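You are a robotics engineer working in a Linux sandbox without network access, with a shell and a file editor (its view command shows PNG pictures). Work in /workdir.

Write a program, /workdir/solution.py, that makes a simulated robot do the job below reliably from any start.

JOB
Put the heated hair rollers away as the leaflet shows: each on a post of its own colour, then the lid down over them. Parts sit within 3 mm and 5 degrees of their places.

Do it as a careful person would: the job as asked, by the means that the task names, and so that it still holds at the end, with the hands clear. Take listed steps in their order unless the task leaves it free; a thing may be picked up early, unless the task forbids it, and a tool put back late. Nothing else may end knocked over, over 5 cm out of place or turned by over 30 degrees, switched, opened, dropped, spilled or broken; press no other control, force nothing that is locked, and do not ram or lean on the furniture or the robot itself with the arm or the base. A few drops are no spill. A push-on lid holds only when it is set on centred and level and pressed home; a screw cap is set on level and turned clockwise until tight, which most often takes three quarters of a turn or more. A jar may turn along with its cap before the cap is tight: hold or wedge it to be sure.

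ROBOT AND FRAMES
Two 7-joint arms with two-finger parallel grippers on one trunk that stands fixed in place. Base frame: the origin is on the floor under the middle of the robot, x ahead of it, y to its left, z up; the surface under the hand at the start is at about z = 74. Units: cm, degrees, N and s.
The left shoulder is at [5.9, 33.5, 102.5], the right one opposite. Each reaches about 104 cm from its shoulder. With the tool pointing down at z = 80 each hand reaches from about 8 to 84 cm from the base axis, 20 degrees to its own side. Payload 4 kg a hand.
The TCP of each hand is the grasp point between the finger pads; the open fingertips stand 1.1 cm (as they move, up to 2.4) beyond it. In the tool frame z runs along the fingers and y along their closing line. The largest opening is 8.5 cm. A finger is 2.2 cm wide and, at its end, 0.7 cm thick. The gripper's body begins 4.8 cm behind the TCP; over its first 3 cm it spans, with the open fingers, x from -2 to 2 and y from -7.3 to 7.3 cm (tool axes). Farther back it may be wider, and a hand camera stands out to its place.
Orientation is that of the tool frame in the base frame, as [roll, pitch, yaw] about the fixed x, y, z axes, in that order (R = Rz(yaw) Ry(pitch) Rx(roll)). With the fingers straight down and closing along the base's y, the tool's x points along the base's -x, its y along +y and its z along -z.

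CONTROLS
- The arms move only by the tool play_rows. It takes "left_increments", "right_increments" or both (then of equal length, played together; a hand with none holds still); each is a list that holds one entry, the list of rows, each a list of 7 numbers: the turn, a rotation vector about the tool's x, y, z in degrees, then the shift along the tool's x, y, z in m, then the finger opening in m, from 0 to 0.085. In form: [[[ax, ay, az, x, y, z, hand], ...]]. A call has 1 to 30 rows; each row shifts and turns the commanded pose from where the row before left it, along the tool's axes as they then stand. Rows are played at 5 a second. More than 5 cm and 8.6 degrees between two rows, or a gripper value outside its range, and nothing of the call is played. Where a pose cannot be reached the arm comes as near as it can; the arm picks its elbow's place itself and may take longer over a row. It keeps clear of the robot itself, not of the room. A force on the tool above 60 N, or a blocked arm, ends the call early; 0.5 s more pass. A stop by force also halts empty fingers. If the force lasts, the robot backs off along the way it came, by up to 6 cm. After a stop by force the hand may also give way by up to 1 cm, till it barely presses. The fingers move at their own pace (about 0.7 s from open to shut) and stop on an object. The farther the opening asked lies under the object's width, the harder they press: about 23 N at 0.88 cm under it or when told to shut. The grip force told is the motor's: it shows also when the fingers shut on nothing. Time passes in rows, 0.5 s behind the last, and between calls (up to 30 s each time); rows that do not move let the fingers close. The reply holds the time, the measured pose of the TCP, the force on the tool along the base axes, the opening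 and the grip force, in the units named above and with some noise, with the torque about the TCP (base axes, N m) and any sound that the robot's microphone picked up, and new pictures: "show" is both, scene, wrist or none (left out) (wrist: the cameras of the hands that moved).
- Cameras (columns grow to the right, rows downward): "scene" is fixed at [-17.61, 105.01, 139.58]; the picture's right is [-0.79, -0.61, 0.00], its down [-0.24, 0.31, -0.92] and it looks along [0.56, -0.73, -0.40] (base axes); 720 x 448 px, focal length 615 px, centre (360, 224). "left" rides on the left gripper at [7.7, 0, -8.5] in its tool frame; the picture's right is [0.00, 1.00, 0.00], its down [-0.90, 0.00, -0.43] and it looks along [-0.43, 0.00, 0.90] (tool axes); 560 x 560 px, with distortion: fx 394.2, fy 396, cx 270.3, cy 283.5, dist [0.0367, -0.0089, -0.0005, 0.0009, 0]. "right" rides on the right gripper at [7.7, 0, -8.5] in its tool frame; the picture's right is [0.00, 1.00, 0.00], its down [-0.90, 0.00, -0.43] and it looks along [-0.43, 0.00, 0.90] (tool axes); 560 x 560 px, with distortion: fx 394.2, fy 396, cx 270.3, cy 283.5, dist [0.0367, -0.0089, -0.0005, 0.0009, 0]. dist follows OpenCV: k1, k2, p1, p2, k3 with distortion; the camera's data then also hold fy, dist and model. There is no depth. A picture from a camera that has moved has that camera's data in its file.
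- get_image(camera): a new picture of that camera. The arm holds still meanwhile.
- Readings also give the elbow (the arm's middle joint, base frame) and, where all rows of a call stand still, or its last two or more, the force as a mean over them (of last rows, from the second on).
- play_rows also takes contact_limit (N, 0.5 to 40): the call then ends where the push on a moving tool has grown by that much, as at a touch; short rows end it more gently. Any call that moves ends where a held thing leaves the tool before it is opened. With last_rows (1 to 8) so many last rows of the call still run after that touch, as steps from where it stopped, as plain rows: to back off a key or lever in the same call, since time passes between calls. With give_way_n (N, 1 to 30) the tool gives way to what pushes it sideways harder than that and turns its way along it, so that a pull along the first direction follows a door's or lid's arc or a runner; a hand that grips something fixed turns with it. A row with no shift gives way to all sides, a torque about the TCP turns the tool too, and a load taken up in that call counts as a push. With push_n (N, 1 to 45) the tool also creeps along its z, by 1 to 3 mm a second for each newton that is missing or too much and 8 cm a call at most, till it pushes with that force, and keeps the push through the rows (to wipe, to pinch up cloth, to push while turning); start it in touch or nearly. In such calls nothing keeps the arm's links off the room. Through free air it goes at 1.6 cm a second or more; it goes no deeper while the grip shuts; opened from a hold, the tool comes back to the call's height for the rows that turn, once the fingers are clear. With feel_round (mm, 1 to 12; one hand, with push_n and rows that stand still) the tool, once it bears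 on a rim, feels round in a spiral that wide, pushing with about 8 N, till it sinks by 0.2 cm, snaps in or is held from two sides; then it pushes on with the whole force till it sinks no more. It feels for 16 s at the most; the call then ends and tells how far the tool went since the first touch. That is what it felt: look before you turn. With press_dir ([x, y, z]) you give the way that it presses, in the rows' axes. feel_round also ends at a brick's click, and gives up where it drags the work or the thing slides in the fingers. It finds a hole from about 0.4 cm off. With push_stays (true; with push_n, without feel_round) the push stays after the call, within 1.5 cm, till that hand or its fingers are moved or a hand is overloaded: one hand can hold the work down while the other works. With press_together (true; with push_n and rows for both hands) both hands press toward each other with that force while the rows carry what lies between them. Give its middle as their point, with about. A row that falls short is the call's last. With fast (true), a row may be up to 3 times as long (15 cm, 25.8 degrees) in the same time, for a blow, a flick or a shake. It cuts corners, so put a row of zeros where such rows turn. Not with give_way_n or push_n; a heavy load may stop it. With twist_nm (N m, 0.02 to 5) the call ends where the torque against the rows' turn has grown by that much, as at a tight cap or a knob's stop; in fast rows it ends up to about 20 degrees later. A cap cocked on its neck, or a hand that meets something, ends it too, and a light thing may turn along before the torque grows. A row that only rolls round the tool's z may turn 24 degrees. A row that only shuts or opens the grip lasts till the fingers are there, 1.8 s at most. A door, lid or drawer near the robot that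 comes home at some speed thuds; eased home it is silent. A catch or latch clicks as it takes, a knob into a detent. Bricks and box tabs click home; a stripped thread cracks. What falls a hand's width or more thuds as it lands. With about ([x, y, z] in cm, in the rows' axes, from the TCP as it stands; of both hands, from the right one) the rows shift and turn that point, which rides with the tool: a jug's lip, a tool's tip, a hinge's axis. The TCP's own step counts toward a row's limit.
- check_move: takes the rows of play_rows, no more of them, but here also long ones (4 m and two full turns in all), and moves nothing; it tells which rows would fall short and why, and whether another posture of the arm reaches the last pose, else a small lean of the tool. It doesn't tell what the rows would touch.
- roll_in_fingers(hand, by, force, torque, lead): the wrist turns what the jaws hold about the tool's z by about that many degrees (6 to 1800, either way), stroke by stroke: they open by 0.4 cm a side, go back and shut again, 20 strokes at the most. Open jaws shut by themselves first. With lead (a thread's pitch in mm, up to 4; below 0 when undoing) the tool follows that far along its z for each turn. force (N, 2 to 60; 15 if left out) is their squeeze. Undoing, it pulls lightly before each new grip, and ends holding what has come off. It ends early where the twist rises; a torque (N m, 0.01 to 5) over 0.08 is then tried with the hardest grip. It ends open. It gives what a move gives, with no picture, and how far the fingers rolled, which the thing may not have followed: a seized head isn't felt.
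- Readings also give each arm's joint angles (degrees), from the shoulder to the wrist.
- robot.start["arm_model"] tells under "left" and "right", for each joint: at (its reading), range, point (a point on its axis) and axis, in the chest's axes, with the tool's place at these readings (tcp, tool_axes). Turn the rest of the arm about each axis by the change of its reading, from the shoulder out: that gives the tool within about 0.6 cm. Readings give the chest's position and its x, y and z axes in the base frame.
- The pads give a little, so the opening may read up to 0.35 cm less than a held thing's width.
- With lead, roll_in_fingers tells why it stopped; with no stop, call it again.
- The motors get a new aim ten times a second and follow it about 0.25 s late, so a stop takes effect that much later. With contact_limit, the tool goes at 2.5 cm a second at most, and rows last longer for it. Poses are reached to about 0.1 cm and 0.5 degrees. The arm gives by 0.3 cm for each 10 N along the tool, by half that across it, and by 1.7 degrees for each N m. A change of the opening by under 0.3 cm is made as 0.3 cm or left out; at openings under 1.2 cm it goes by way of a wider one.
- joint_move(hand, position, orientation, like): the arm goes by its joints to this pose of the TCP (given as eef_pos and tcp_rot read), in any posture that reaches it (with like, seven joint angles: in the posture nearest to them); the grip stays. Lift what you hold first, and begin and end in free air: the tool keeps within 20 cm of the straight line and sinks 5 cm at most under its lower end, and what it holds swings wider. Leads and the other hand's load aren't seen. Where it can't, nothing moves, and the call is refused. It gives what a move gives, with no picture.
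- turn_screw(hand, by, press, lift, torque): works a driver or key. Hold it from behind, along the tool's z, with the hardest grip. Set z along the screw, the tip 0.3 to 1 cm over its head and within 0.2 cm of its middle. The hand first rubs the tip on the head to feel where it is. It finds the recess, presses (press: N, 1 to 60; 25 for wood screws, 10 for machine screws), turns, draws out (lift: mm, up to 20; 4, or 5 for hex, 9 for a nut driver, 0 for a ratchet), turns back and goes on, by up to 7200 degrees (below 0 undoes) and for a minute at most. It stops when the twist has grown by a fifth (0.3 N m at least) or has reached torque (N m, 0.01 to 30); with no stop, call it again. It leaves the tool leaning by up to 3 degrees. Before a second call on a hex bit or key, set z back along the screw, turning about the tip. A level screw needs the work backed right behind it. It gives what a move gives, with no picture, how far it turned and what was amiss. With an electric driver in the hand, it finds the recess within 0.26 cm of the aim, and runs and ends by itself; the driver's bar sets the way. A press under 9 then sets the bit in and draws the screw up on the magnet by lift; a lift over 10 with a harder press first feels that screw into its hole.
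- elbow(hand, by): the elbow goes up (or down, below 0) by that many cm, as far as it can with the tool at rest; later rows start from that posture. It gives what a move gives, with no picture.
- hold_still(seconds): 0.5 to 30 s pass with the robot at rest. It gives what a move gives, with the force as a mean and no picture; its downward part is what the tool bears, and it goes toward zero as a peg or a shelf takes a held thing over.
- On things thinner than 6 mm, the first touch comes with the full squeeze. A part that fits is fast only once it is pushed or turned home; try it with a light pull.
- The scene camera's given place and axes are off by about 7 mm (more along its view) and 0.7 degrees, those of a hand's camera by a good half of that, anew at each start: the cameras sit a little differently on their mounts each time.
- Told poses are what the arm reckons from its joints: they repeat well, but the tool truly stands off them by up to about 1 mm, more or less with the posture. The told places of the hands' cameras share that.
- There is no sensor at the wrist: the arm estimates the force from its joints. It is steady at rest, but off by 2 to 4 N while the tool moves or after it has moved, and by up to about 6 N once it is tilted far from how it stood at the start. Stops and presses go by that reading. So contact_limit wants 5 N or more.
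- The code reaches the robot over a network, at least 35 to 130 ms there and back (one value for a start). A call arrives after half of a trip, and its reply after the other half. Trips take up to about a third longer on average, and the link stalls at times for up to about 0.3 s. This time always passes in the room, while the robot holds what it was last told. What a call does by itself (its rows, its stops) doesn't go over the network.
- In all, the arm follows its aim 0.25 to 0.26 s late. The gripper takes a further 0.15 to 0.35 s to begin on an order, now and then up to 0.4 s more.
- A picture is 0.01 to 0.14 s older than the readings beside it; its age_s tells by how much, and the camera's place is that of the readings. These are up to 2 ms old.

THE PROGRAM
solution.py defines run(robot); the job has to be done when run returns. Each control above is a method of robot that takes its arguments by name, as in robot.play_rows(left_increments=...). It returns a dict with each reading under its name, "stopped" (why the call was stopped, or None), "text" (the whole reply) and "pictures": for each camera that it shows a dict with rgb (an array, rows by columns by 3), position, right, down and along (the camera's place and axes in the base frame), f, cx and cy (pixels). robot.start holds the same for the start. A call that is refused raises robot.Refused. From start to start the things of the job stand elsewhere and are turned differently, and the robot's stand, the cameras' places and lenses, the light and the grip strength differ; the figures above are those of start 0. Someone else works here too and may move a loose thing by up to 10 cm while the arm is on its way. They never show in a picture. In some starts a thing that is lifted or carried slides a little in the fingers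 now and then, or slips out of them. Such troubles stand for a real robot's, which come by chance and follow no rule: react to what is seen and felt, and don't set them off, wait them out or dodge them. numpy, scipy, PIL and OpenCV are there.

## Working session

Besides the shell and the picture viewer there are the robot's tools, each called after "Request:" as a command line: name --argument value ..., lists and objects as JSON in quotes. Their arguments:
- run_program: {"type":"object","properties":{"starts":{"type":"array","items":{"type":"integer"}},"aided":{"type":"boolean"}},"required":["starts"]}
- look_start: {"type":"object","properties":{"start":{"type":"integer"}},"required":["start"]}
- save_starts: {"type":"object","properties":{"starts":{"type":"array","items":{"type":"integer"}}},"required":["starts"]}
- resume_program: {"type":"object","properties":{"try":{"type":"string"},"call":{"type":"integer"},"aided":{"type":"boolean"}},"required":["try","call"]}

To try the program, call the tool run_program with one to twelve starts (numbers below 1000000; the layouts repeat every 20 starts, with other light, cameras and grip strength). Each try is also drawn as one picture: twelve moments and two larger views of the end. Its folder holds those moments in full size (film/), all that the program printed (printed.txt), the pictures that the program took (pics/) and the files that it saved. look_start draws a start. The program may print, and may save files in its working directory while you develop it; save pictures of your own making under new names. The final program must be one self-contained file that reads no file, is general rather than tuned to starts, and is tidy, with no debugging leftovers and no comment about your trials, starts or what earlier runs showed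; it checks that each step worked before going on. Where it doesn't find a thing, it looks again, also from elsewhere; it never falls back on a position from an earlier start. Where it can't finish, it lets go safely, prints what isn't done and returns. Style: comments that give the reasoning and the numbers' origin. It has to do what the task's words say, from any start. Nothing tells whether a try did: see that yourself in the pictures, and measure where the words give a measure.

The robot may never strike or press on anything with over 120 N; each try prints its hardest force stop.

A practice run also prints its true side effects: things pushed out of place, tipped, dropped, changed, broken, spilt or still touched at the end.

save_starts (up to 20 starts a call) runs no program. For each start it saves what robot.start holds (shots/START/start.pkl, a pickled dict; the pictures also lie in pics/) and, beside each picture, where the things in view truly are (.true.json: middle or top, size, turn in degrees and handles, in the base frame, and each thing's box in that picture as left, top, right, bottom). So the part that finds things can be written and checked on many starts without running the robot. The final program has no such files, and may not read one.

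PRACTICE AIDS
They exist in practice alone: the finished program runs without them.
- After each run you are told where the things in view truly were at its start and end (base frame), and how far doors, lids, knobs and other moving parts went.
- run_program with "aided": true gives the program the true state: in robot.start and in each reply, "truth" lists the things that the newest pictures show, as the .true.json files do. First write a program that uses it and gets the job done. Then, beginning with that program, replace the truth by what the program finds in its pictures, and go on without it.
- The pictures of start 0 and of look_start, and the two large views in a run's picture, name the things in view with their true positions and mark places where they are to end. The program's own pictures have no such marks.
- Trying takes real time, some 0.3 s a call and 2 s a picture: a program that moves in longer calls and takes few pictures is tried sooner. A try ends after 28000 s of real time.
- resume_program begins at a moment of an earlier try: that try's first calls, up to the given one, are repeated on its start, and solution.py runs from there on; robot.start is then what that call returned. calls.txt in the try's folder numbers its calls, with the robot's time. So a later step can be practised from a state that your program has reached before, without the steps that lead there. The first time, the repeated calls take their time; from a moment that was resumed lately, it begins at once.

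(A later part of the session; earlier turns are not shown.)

View /workdir/view/a.jpg

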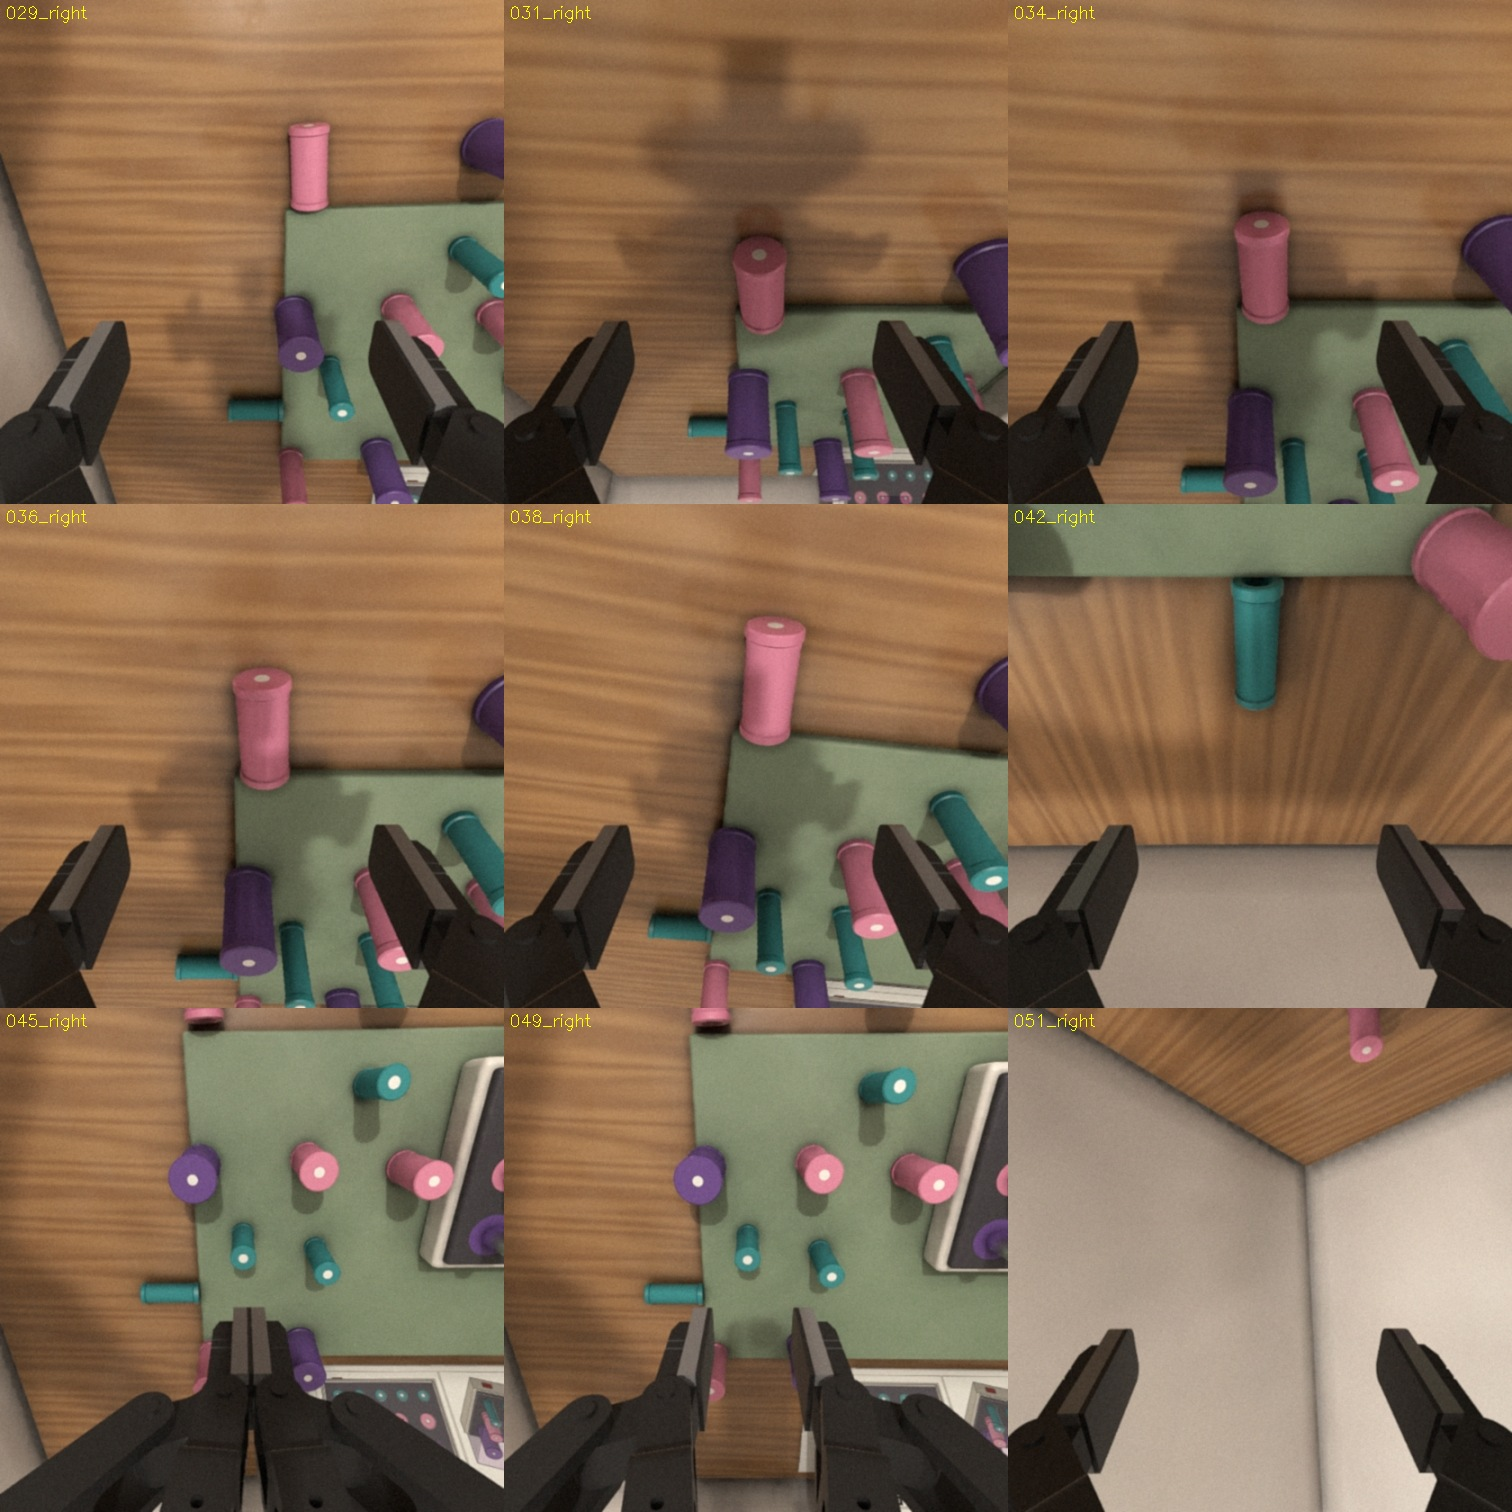

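View /workdir/view/m8.jpg

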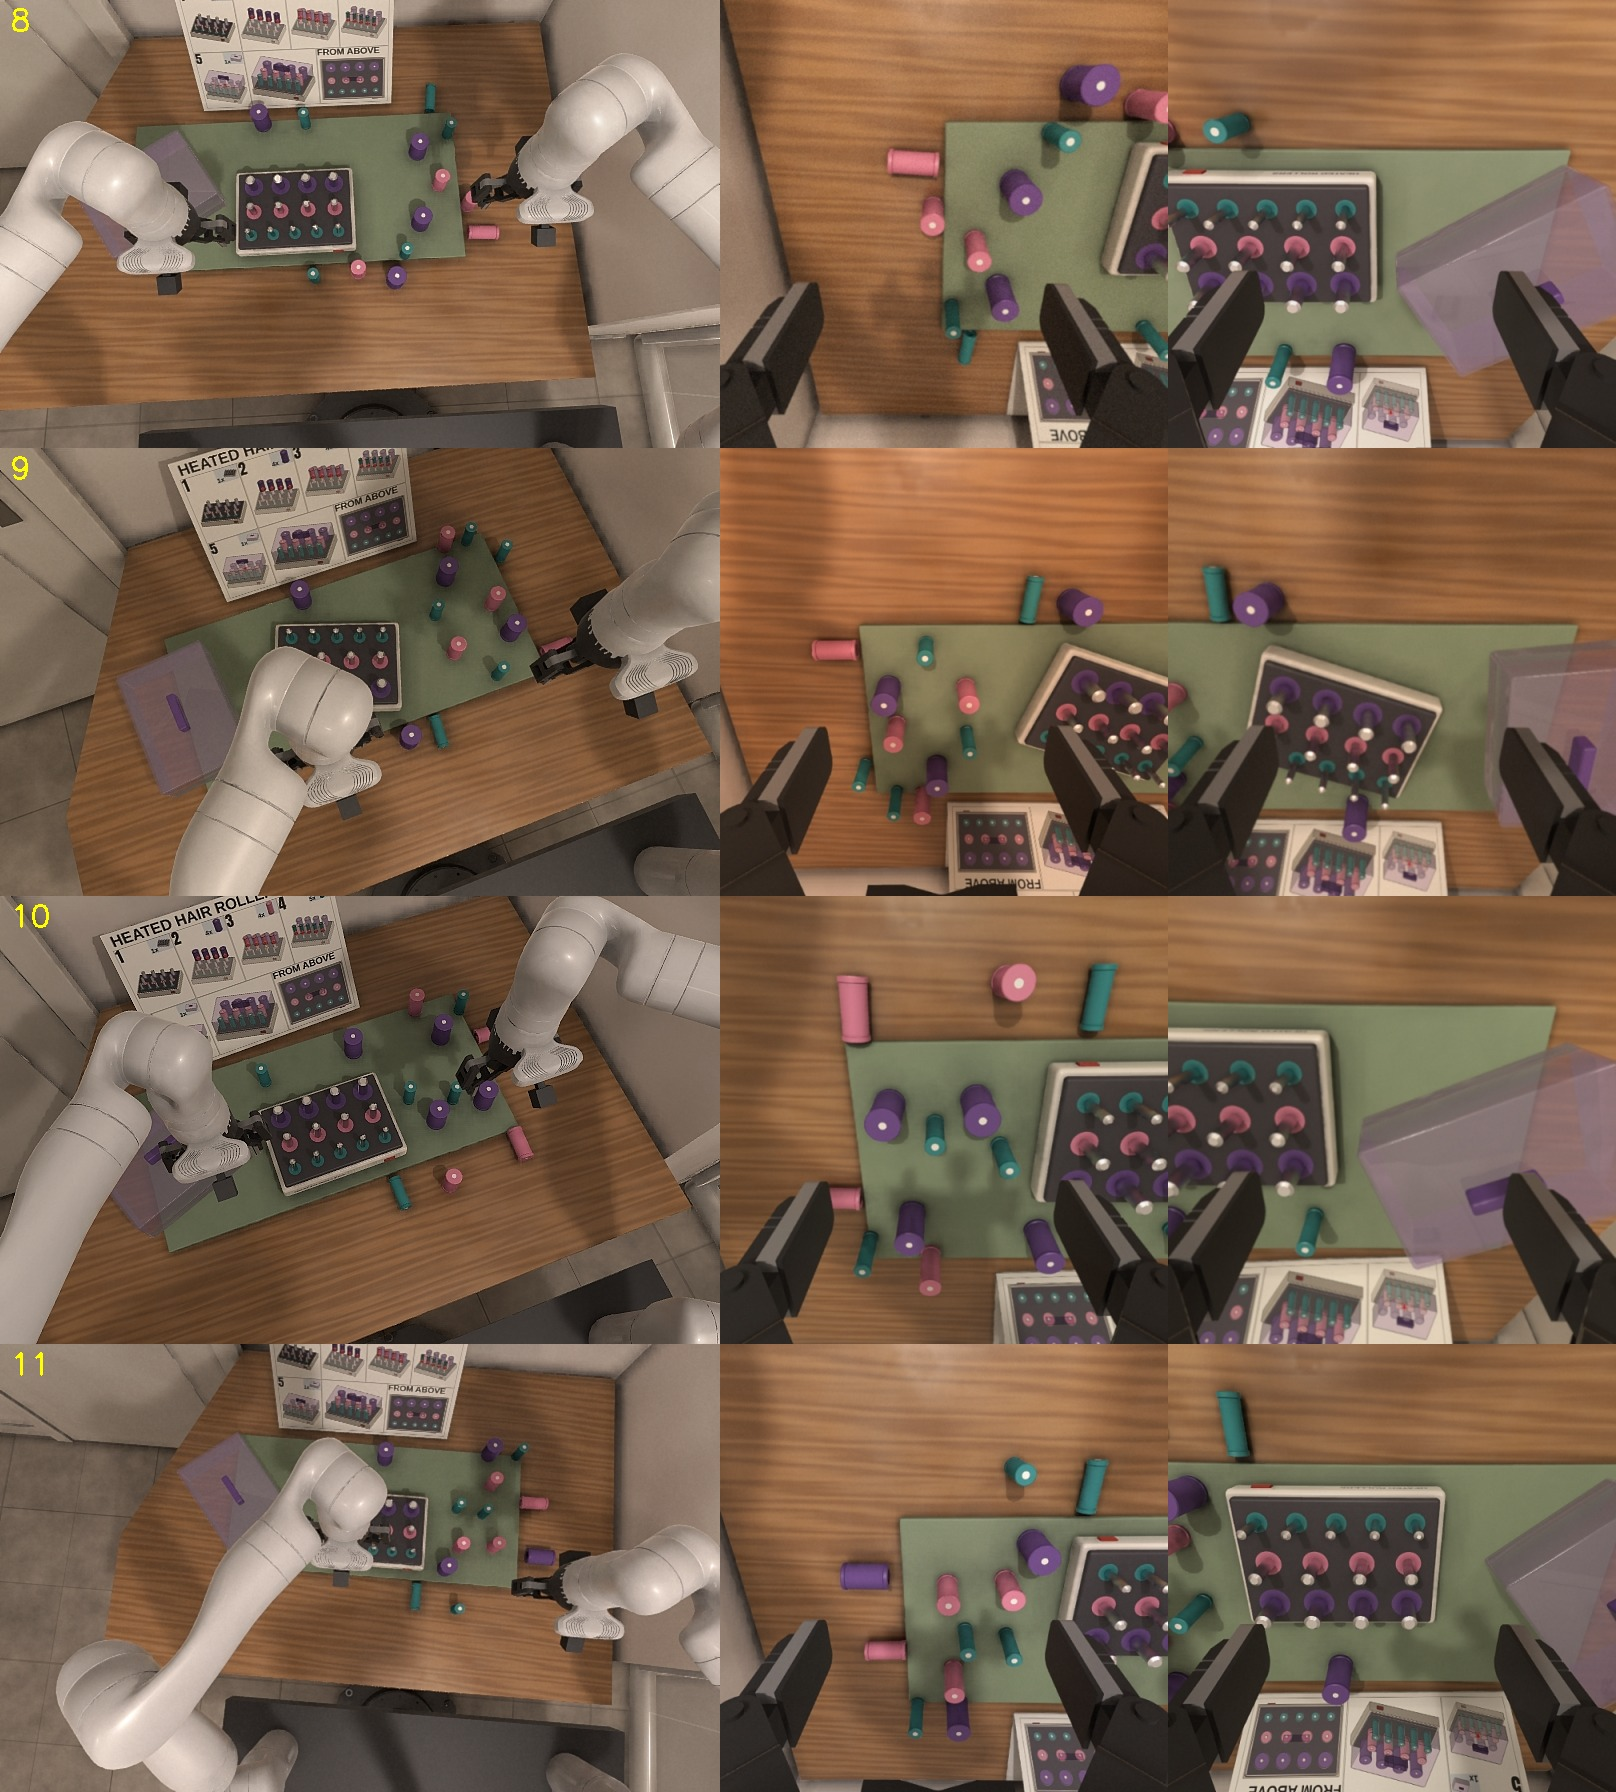

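View /workdir/view/m12.jpg

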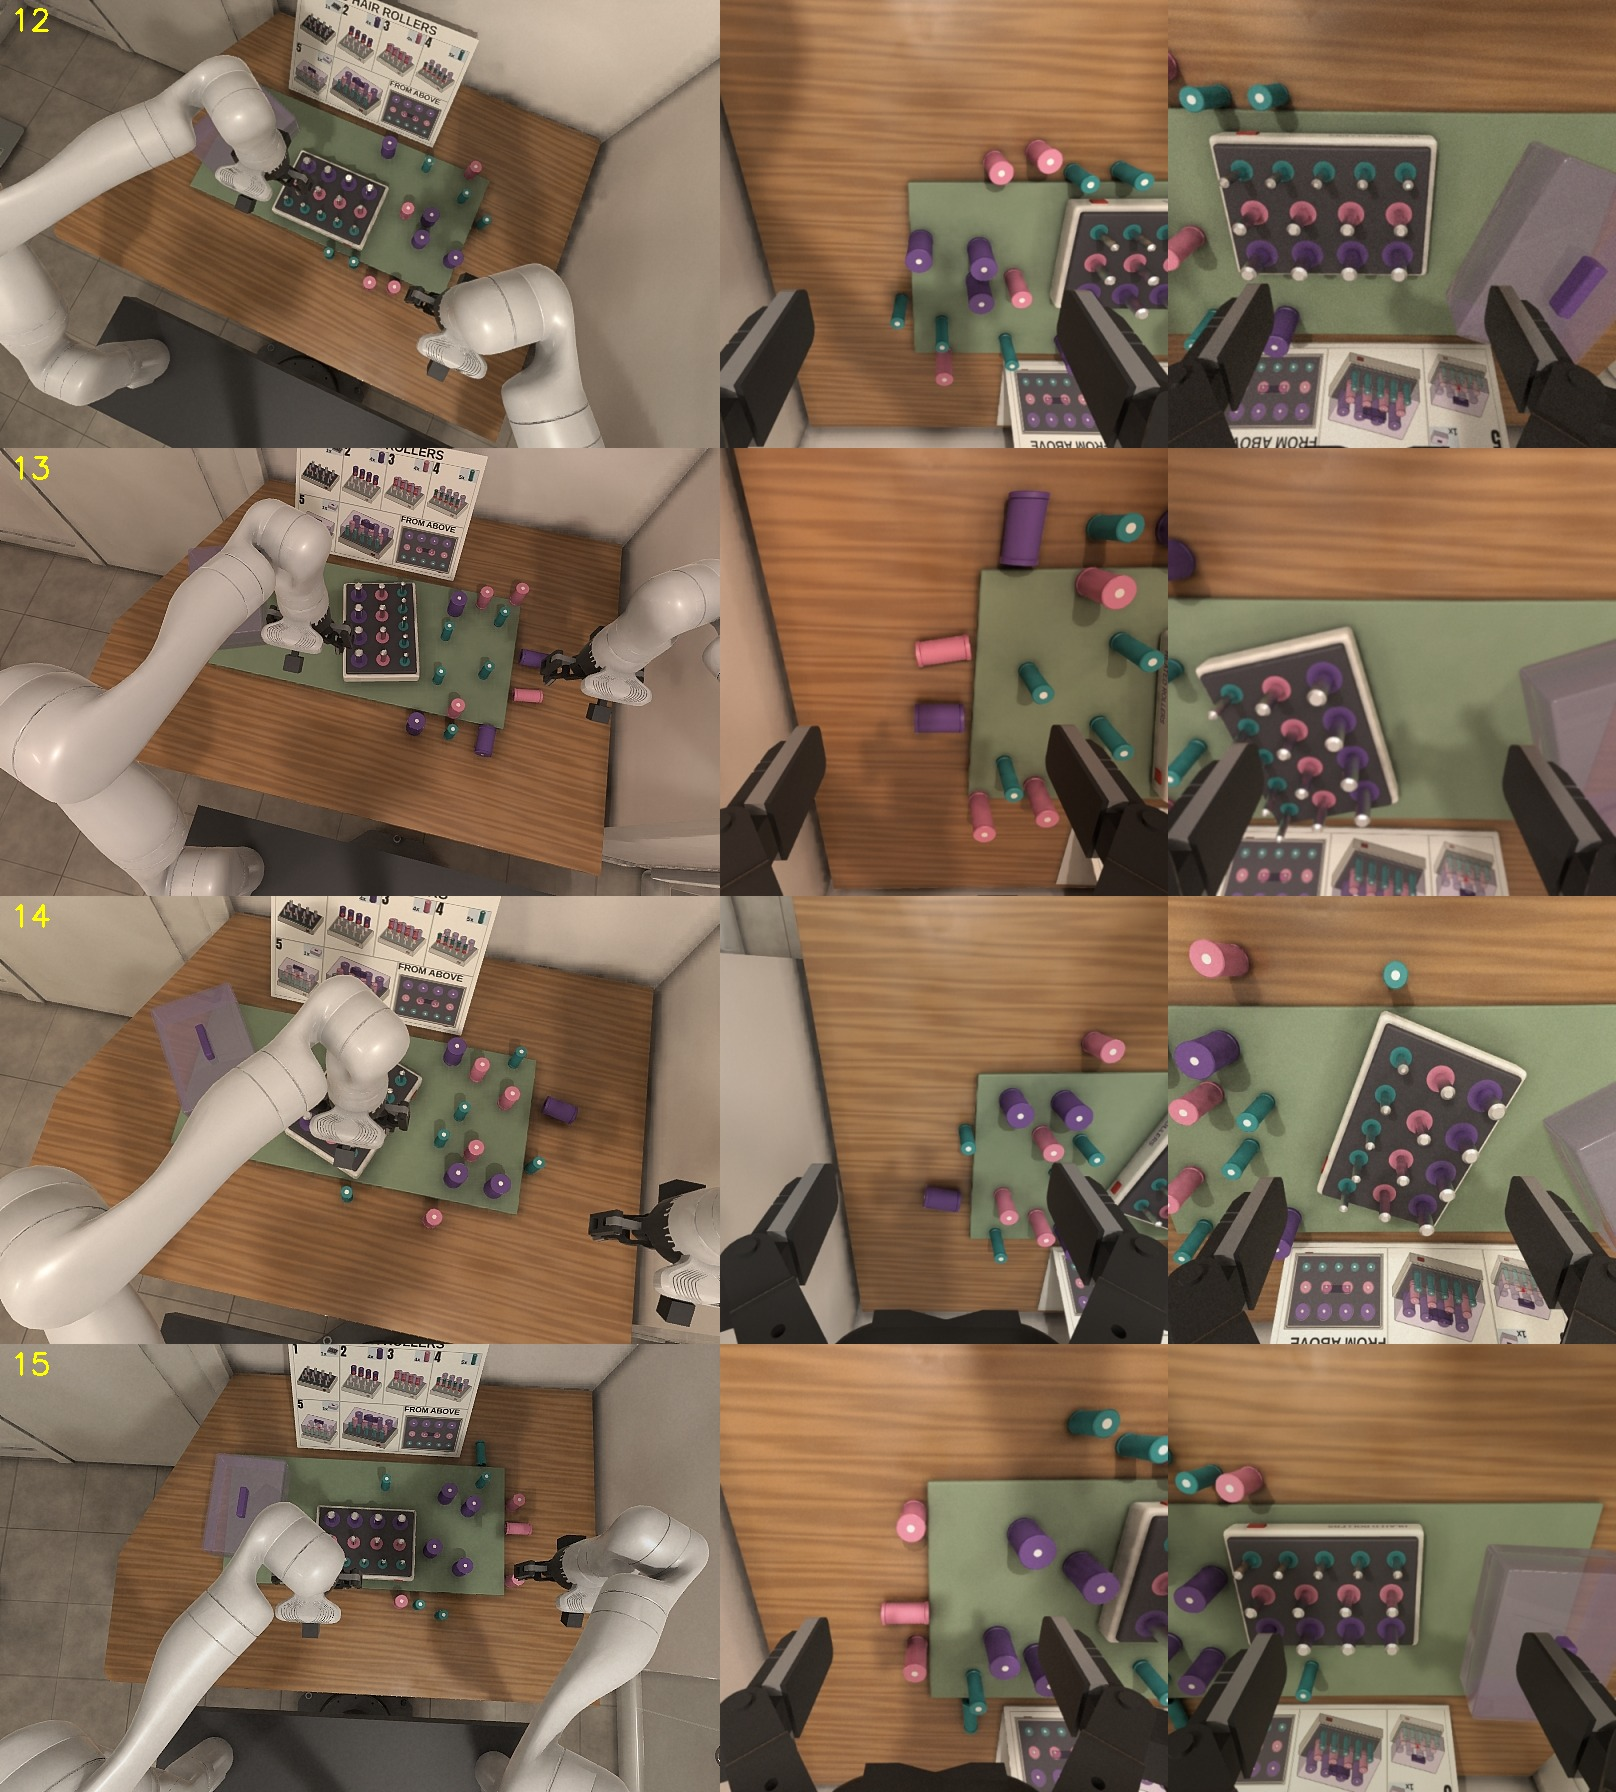

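View /workdir/view/m16.jpg

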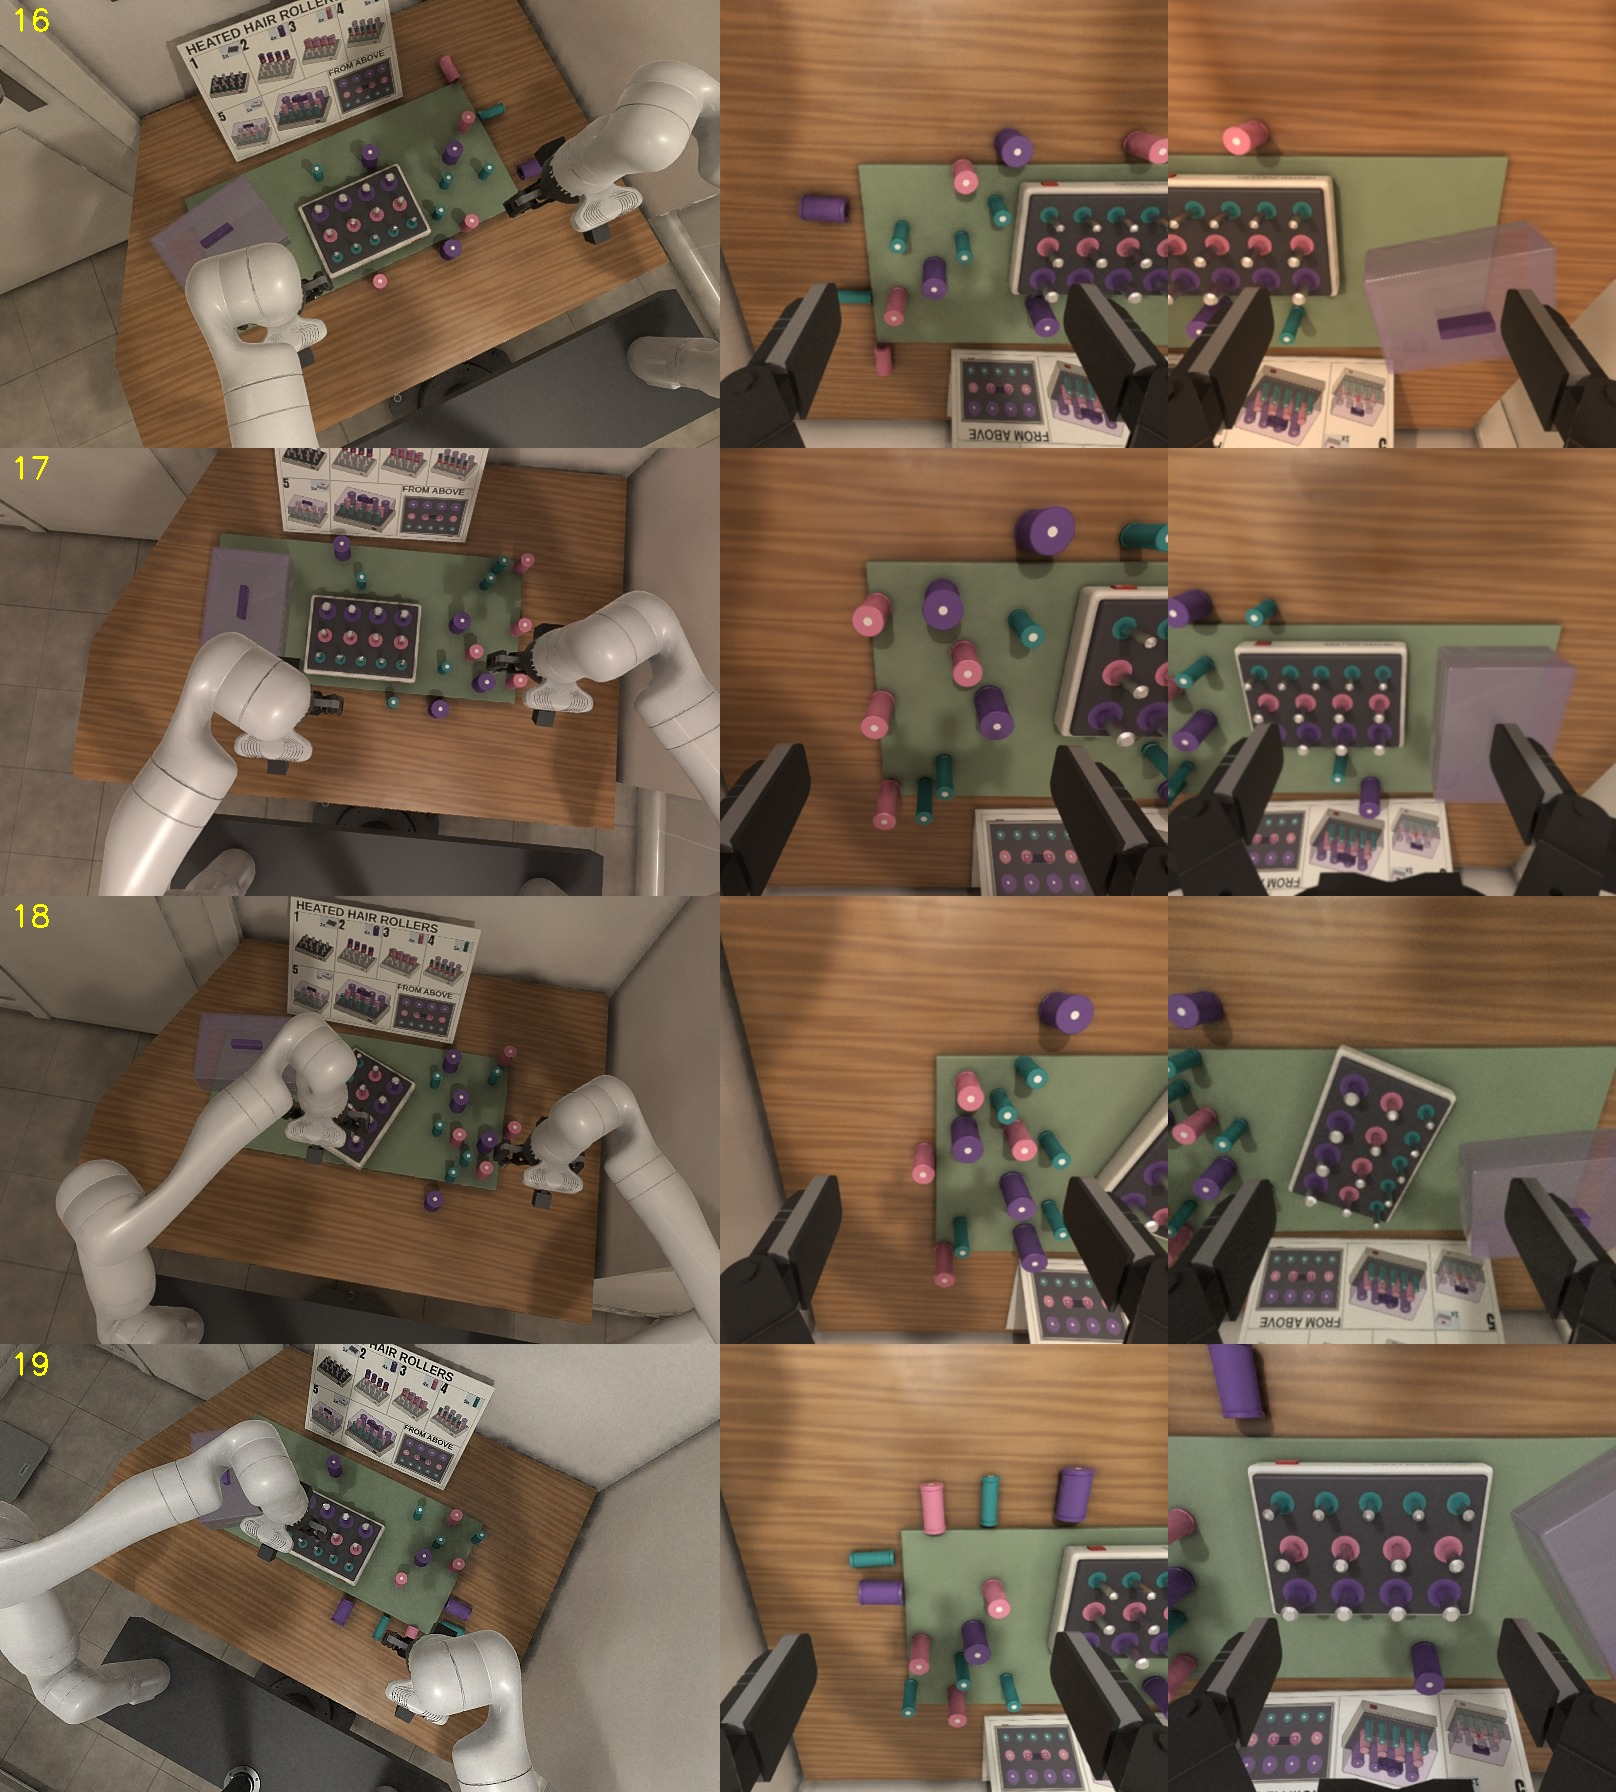

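```bash
cd /workdir; cat > dev/cams.py <<'EOF'
import pickle,numpy as np,json
from scipy.spatial.transform import Rotation as Rot
np.set_printoptions(precision=2,suppress=True,linewidth=200)
for s in range(20):
    st=pickle.load(open(f'shots/{s}/start.pkl','rb'))
    o=[]
    for h in ['left','right']:
        p=st['pictures'][h];R=Rot.from_euler('xyz',st[h+'_tcp_rot'],degrees=True).as_matrix()
        o.append(f"{p['rgb'].shape[:2]} f{p['f']:.0f} c{p['cx']:.0f},{p['cy']:.0f} k{p.get('dist',[0])[0]:.3f} {R.T@(p['position']-np.array(st[h+'_eef_pos']))} {R.T@p['along']}")
    print(s,' | '.join(o), st['right_elbow'], st['pictures']['left'].get('model'))
EOF
python3 dev/cams.py
cat > dev/ortho.py <<'EOF'
import pickle,numpy as np,cv2,json
def proj(p,X):
    d=X-p['position'];x=d@p['right'];y=d@p['down'];z=d@p['along']
    x=x/z;y=y/z
    if 'dist' in p:
        k1,k2,p1,p2,k3=p['dist'];r2=x*x+y*y;f=1+k1*r2+k2*r2*r2+k3*r2**3
        x,y=x*f+2*p1*x*y+p2*(r2+2*x*x),y*f+p1*(r2+2*y*y)+2*p2*x*y
    return np.stack([p['cx']+p['f']*x,p['cy']+p.get('fy',p['f'])*y],-1)
if __name__=='__main__':
    out=[]
    for s in [4,14,15,8]:
        st=pickle.load(open(f'shots/{s}/start.pkl','rb'))
        by=[t for t in json.load(open(f'shots/{s}/pics/000_scene.true.json'))['things'] if t['name']=='roller board'][0]['centre'][1]
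        xs=np.arange(120,0,-.2);ys=np.arange(by+80,by-80,-.2)
        X,Y=np.meshgrid(xs,ys,indexing='ij')
        uv=proj(st['pictures']['scene'],np.stack([X,Y,X*0+74],-1)).astype(np.float32)
        im=cv2.remap(st['pictures']['scene']['rgb'][:,:,::-1].copy(),uv[...,0],uv[...,1],cv2.INTER_LINEAR)
        for x in range(0,120,10): cv2.line(im,(0,(120-x)*5),(12,(120-x)*5),(0,255,255));cv2.putText(im,str(x),(14,(120-x)*5),0,.4,(0,255,255))
        for y in range(-80,80,10): cv2.line(im,((80-y)*5,0),((80-y)*5,600),(0,160,160));cv2.putText(im,str(y),((80-y)*5,12),0,.4,(0,255,255))
        out.append(im)
    cv2.imwrite('view/a.jpg',np.vstack([np.hstack(out[:2]),np.hstack(out[2:])]))
EOF
python3 dev/ortho.py
```

```text
0 (560, 560) f394 c270,284 k0.037 [ 7.74  0.1  -8.38] [-0.43 -0.    0.9 ] | (560, 560) f394 c270,284 k0.037 [ 7.63 -0.1  -8.52] [-0.43  0.    0.9 ] [24.21, -51.51, 135.68] radial
1 (560, 560) f394 c270,284 k0.037 [ 7.75  0.12 -8.44] [-0.43 -0.    0.9 ] | (560, 560) f394 c270,284 k0.037 [ 7.65 -0.11 -8.53] [-0.43 -0.    0.9 ] [27.29, -35.5, 138.7] radial
2 (560, 560) f394 c270,284 k0.037 [ 7.75  0.12 -8.41] [-0.43 -0.    0.9 ] | (560, 560) f394 c270,284 k0.037 [ 7.63 -0.12 -8.49] [-0.43 -0.    0.9 ] [24.12, -46.89, 137.89] radial
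3 (560, 560) f394 c270,284 k0.037 [ 7.75  0.13 -8.4 ] [-0.43  0.    0.9 ] | (560, 560) f394 c270,284 k0.037 [ 7.61 -0.11 -8.53] [-0.43  0.    0.9 ] [24.8, -43.4, 138.71] radial
4 (560, 560) f394 c270,284 k0.037 [ 7.73  0.13 -8.43] [-0.43  0.    0.9 ] | (560, 560) f394 c270,284 k0.037 [ 7.63 -0.11 -8.53] [-0.43 -0.    0.9 ] [26.1, -40.7, 138.7] radial
5 (560, 560) f394 c270,284 k0.037 [ 7.73  0.1  -8.42] [-0.43 -0.    0.9 ] | (560, 560) f394 c270,284 k0.037 [ 7.62 -0.09 -8.52] [-0.43 -0.    0.9 ] [21.11, -25.37, 141.0] radial
6 (560, 560) f394 c270,284 k0.037 [ 7.73  0.1  -8.41] [-0.43  0.    0.9 ] | (560, 560) f394 c270,284 k0.037 [ 7.63 -0.1  -8.5 ] [-0.43 -0.    0.9 ] [19.7, -30.4, 142.2] radial
7 (560, 560) f394 c270,284 k0.037 [ 7.75  0.1  -8.41] [-0.43 -0.    0.9 ] | (560, 560) f394 c270,284 k0.037 [ 7.66 -0.12 -8.52] [-0.43 -0.    0.9 ] [20.39, -48.0, 139.1] radial
8 (560, 560) f394 c270,284 k0.037 [ 7.73  0.09 -8.44] [-0.43 -0.    0.9 ] | (560, 560) f394 c270,284 k0.037 [ 7.65 -0.11 -8.53] [-0.43 -0.    0.9 ] [24.41, -39.4, 139.8] radial
9 (560, 560) f394 c270,284 k0.037 [ 7.75  0.08 -8.43] [-0.43 -0.    0.9 ] | (560, 560) f394 c270,284 k0.037 [ 7.63 -0.14 -8.51] [-0.43 -0.    0.9 ] [15.89, -36.29, 143.3] radial
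10 (560, 560) f394 c270,284 k0.037 [ 7.73  0.11 -8.41] [-0.43 -0.    0.9 ] | (560, 560) f394 c270,284 k0.037 [ 7.65 -0.15 -8.5 ] [-0.43  0.    0.9 ] [25.19, -45.1, 137.99] radial
11 (560, 560) f394 c270,284 k0.037 [ 7.75  0.12 -8.41] [-0.43 -0.    0.9 ] | (560, 560) f394 c270,284 k0.037 [ 7.64 -0.1  -8.52] [-0.43 -0.    0.9 ] [18.88, -33.6, 142.5] radial
12 (560, 560) f394 c270,284 k0.037 [ 7.72  0.09 -8.41] [-0.43 -0.    0.9 ] | (560, 560) f394 c270,284 k0.037 [ 7.63 -0.12 -8.51] [-0.43 -0.    0.9 ] [17.3, -41.51, 142.1] radial
13 (560, 560) f394 c270,284 k0.037 [ 7.74  0.13 -8.4 ] [-0.43 -0.    0.9 ] | (560, 560) f394 c270,284 k0.037 [ 7.65 -0.13 -8.53] [-0.43 -0.    0.9 ] [25.32, -37.19, 139.59] radial
14 (560, 560) f394 c270,284 k0.037 [ 7.74  0.1  -8.41] [-0.43 -0.    0.9 ] | (560, 560) f394 c270,284 k0.037 [ 7.65 -0.12 -8.5 ] [-0.43 -0.    0.9 ] [15.49, -39.19, 143.01] radial
15 (560, 560) f394 c270,284 k0.037 [ 7.72  0.09 -8.39] [-0.43 -0.    0.9 ] | (560, 560) f394 c270,284 k0.037 [ 7.64 -0.09 -8.52] [-0.43 -0.    0.9 ] [21.88, -19.6, 139.11] radial
16 (560, 560) f394 c270,284 k0.037 [ 7.75  0.1  -8.41] [-0.43 -0.    0.9 ] | (560, 560) f394 c270,284 k0.037 [ 7.61 -0.12 -8.52] [-0.43 -0.    0.9 ] [19.3, -32.4, 142.39] radial
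17 (560, 560) f394 c270,284 k0.037 [ 7.72  0.09 -8.39] [-0.43  0.    0.9 ] | (560, 560) f394 c270,284 k0.037 [ 7.63 -0.09 -8.5 ] [-0.43  0.    0.9 ] [26.99, -36.91, 138.69] radial
18 (560, 560) f394 c270,284 k0.037 [ 7.72  0.12 -8.42] [-0.43  0.    0.9 ] | (560, 560) f394 c270,284 k0.037 [ 7.63 -0.12 -8.52] [-0.43  0.    0.9 ] [22.4, -50.3, 137.21] radial
19 (560, 560) f394 c270,284 k0.037 [ 7.74  0.11 -8.39] [-0.43 -0.    0.9 ] | (560, 560) f394 c270,284 k0.037 [ 7.62 -0.12 -8.5 ] [-0.43 -0.    0.9 ] [18.29, -41.5, 141.81] radial
```

View /workdir/view/a.jpg

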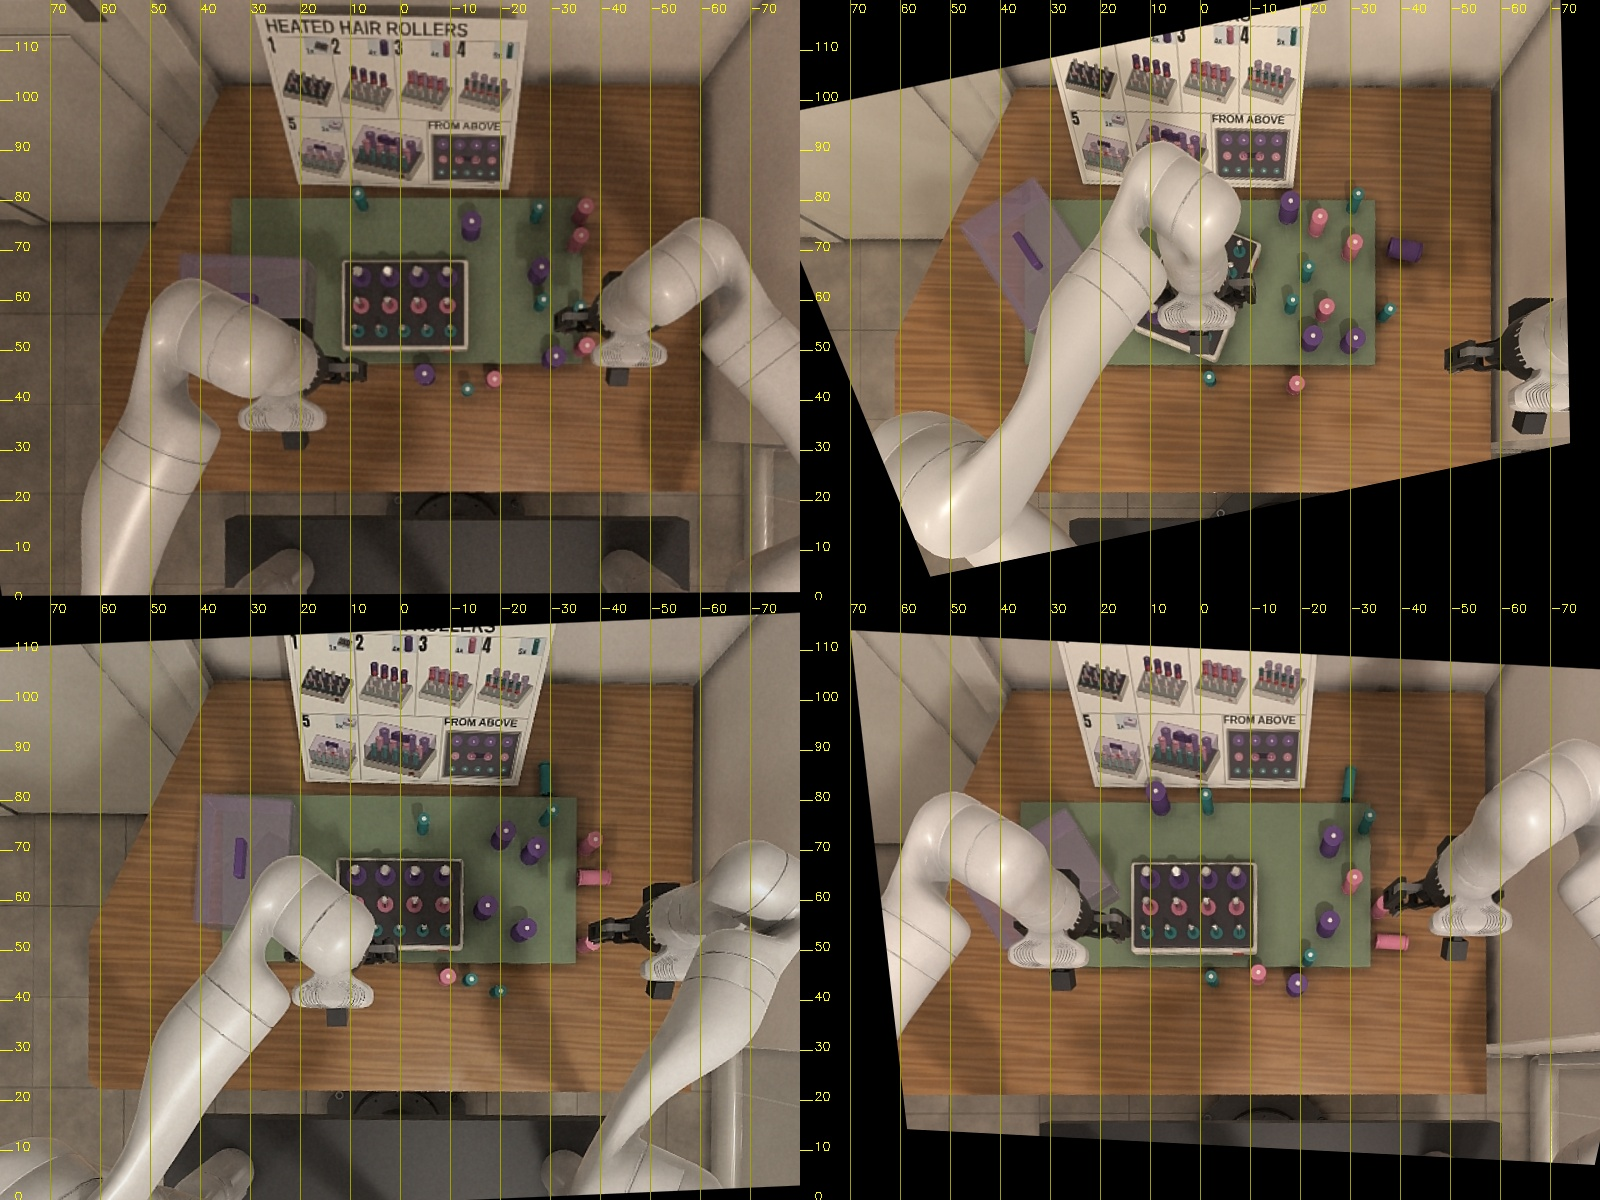

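```bash
cd /workdir; cat > dev/kin.py <<'EOF'
import numpy as np,pickle
from scipy.spatial.transform import Rotation as Rot
np.set_printoptions(precision=2,suppress=True,linewidth=200)
def fk(m,q,chest):
    R=np.eye(3);t=np.zeros(3);pts=[];axs=[]
    for i in range(7):
        p=R@np.array(m['point'][i])+t;a=R@np.array(m['axis'][i]);a/=np.linalg.norm(a)
        pts.append(p+chest);axs.append(a)
        Ri=Rot.from_rotvec(a*np.radians(q[i]-m['at'][i])).as_matrix()
        R=Ri@R;t=Ri@(t-p)+p
    return np.array(pts),np.array(axs),R@np.array(m['tcp'])+t+chest,R@np.array(m['tool_axes']).T
def swivel(pts):
    S,E,W=pts[1],pts[3],pts[5];n=(W-S)/np.linalg.norm(W-S)
    up=np.array([0,0,1.])-n[2]*n;up/=np.linalg.norm(up);l=np.cross(up,n)
    return np.degrees(np.arctan2((E-S)@l,(E-S)@up))
if __name__=='__main__':
    st=pickle.load(open('shots/0/start.pkl','rb'))
    ch=np.array(st['chest position'])
    for h in ['left','right']:
        pts,ax,p,R=fk(st['arm_model'][h],np.zeros(7),ch);print(h,'zero');print(pts,ax,p,R,sep='\n')
    for tag,c,r in pickle.load(open('runs/002_start0/shots.pkl','rb')):
        if c=='scene':continue
        pts,ax,p,R=fk(st['arm_model'][c],r[c+'_joint angles'],ch)
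        Rm=Rot.from_euler('xyz',r[c+'_tcp_rot'],degrees=True).as_matrix();P=r['pictures'][c]
        C=np.array([P['right'],P['down'],P['along']]).T
        print(c,np.array(r[c+'_eef_pos']),'fkerr',p-r[c+'_eef_pos'],'swivel %.1f'%swivel(pts),'cam',Rm.T@(P['position']-r[c+'_eef_pos']),Rot.from_matrix(Rm.T@C).as_euler('xyz',degrees=True),P['age_s'])
    for s in range(20):
        st=pickle.load(open(f'shots/{s}/start.pkl','rb'))
        print(s,[ (round(swivel(fk(st['arm_model'][h],st[h+'_joint angles'],ch)[0])),st[h+'_joint angles']) for h in ['left','right']])
EOF
python3 dev/kin.py
```

```text
left zero
[[  5.99  33.01  89.64]
 [  5.99  33.55 102.48]
 [  5.99  34.19 123.52]
 [  5.99  33.54 144.56]
 [  5.99  32.91 165.4 ]
 [  5.99  32.89 175.99]
 [  5.99  32.87 192.74]]
[[ 0.  0. -1.]
 [-0.  1.  0.]
 [ 0. -0.  1.]
 [-0.  1.  0.]
 [-0. -0.  1.]
 [-0.  1.  0.]
 [-0. -0.  1.]]
[  5.98  32.88 206.94]
[[-1.  0. -0.]
 [-0. -1. -0.]
 [-0. -0.  1.]]
right zero
[[  5.99 -32.99  89.64]
 [  5.99 -33.53 102.48]
 [  5.99 -34.16 123.53]
 [  5.99 -33.53 144.56]
 [  6.   -32.89 165.39]
 [  5.99 -32.87 175.99]
 [  5.99 -32.86 192.74]]
[[ 0.  0.  1.]
 [-0.  1.  0.]
 [-0.  0. -1.]
 [-0.  1.  0.]
 [ 0.  0. -1.]
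 [ 0.  1. -0.]
 [ 0. -0. -1.]]
[  5.98 -32.86 206.94]
[[-1. -0. -0.]
 [ 0. -1.  0.]
 [-0.  0.  1.]]Traceback (most recent call last):
  File "/workdir/dev/kin.py", line 23, in <module>
    pts,ax,p,R=fk(st['arm_model'][c],r[c+'_joint angles'],ch)
                                     ~^^^^^^^^^^^^^^^^^^^
KeyError: 'left_joint angles'
```

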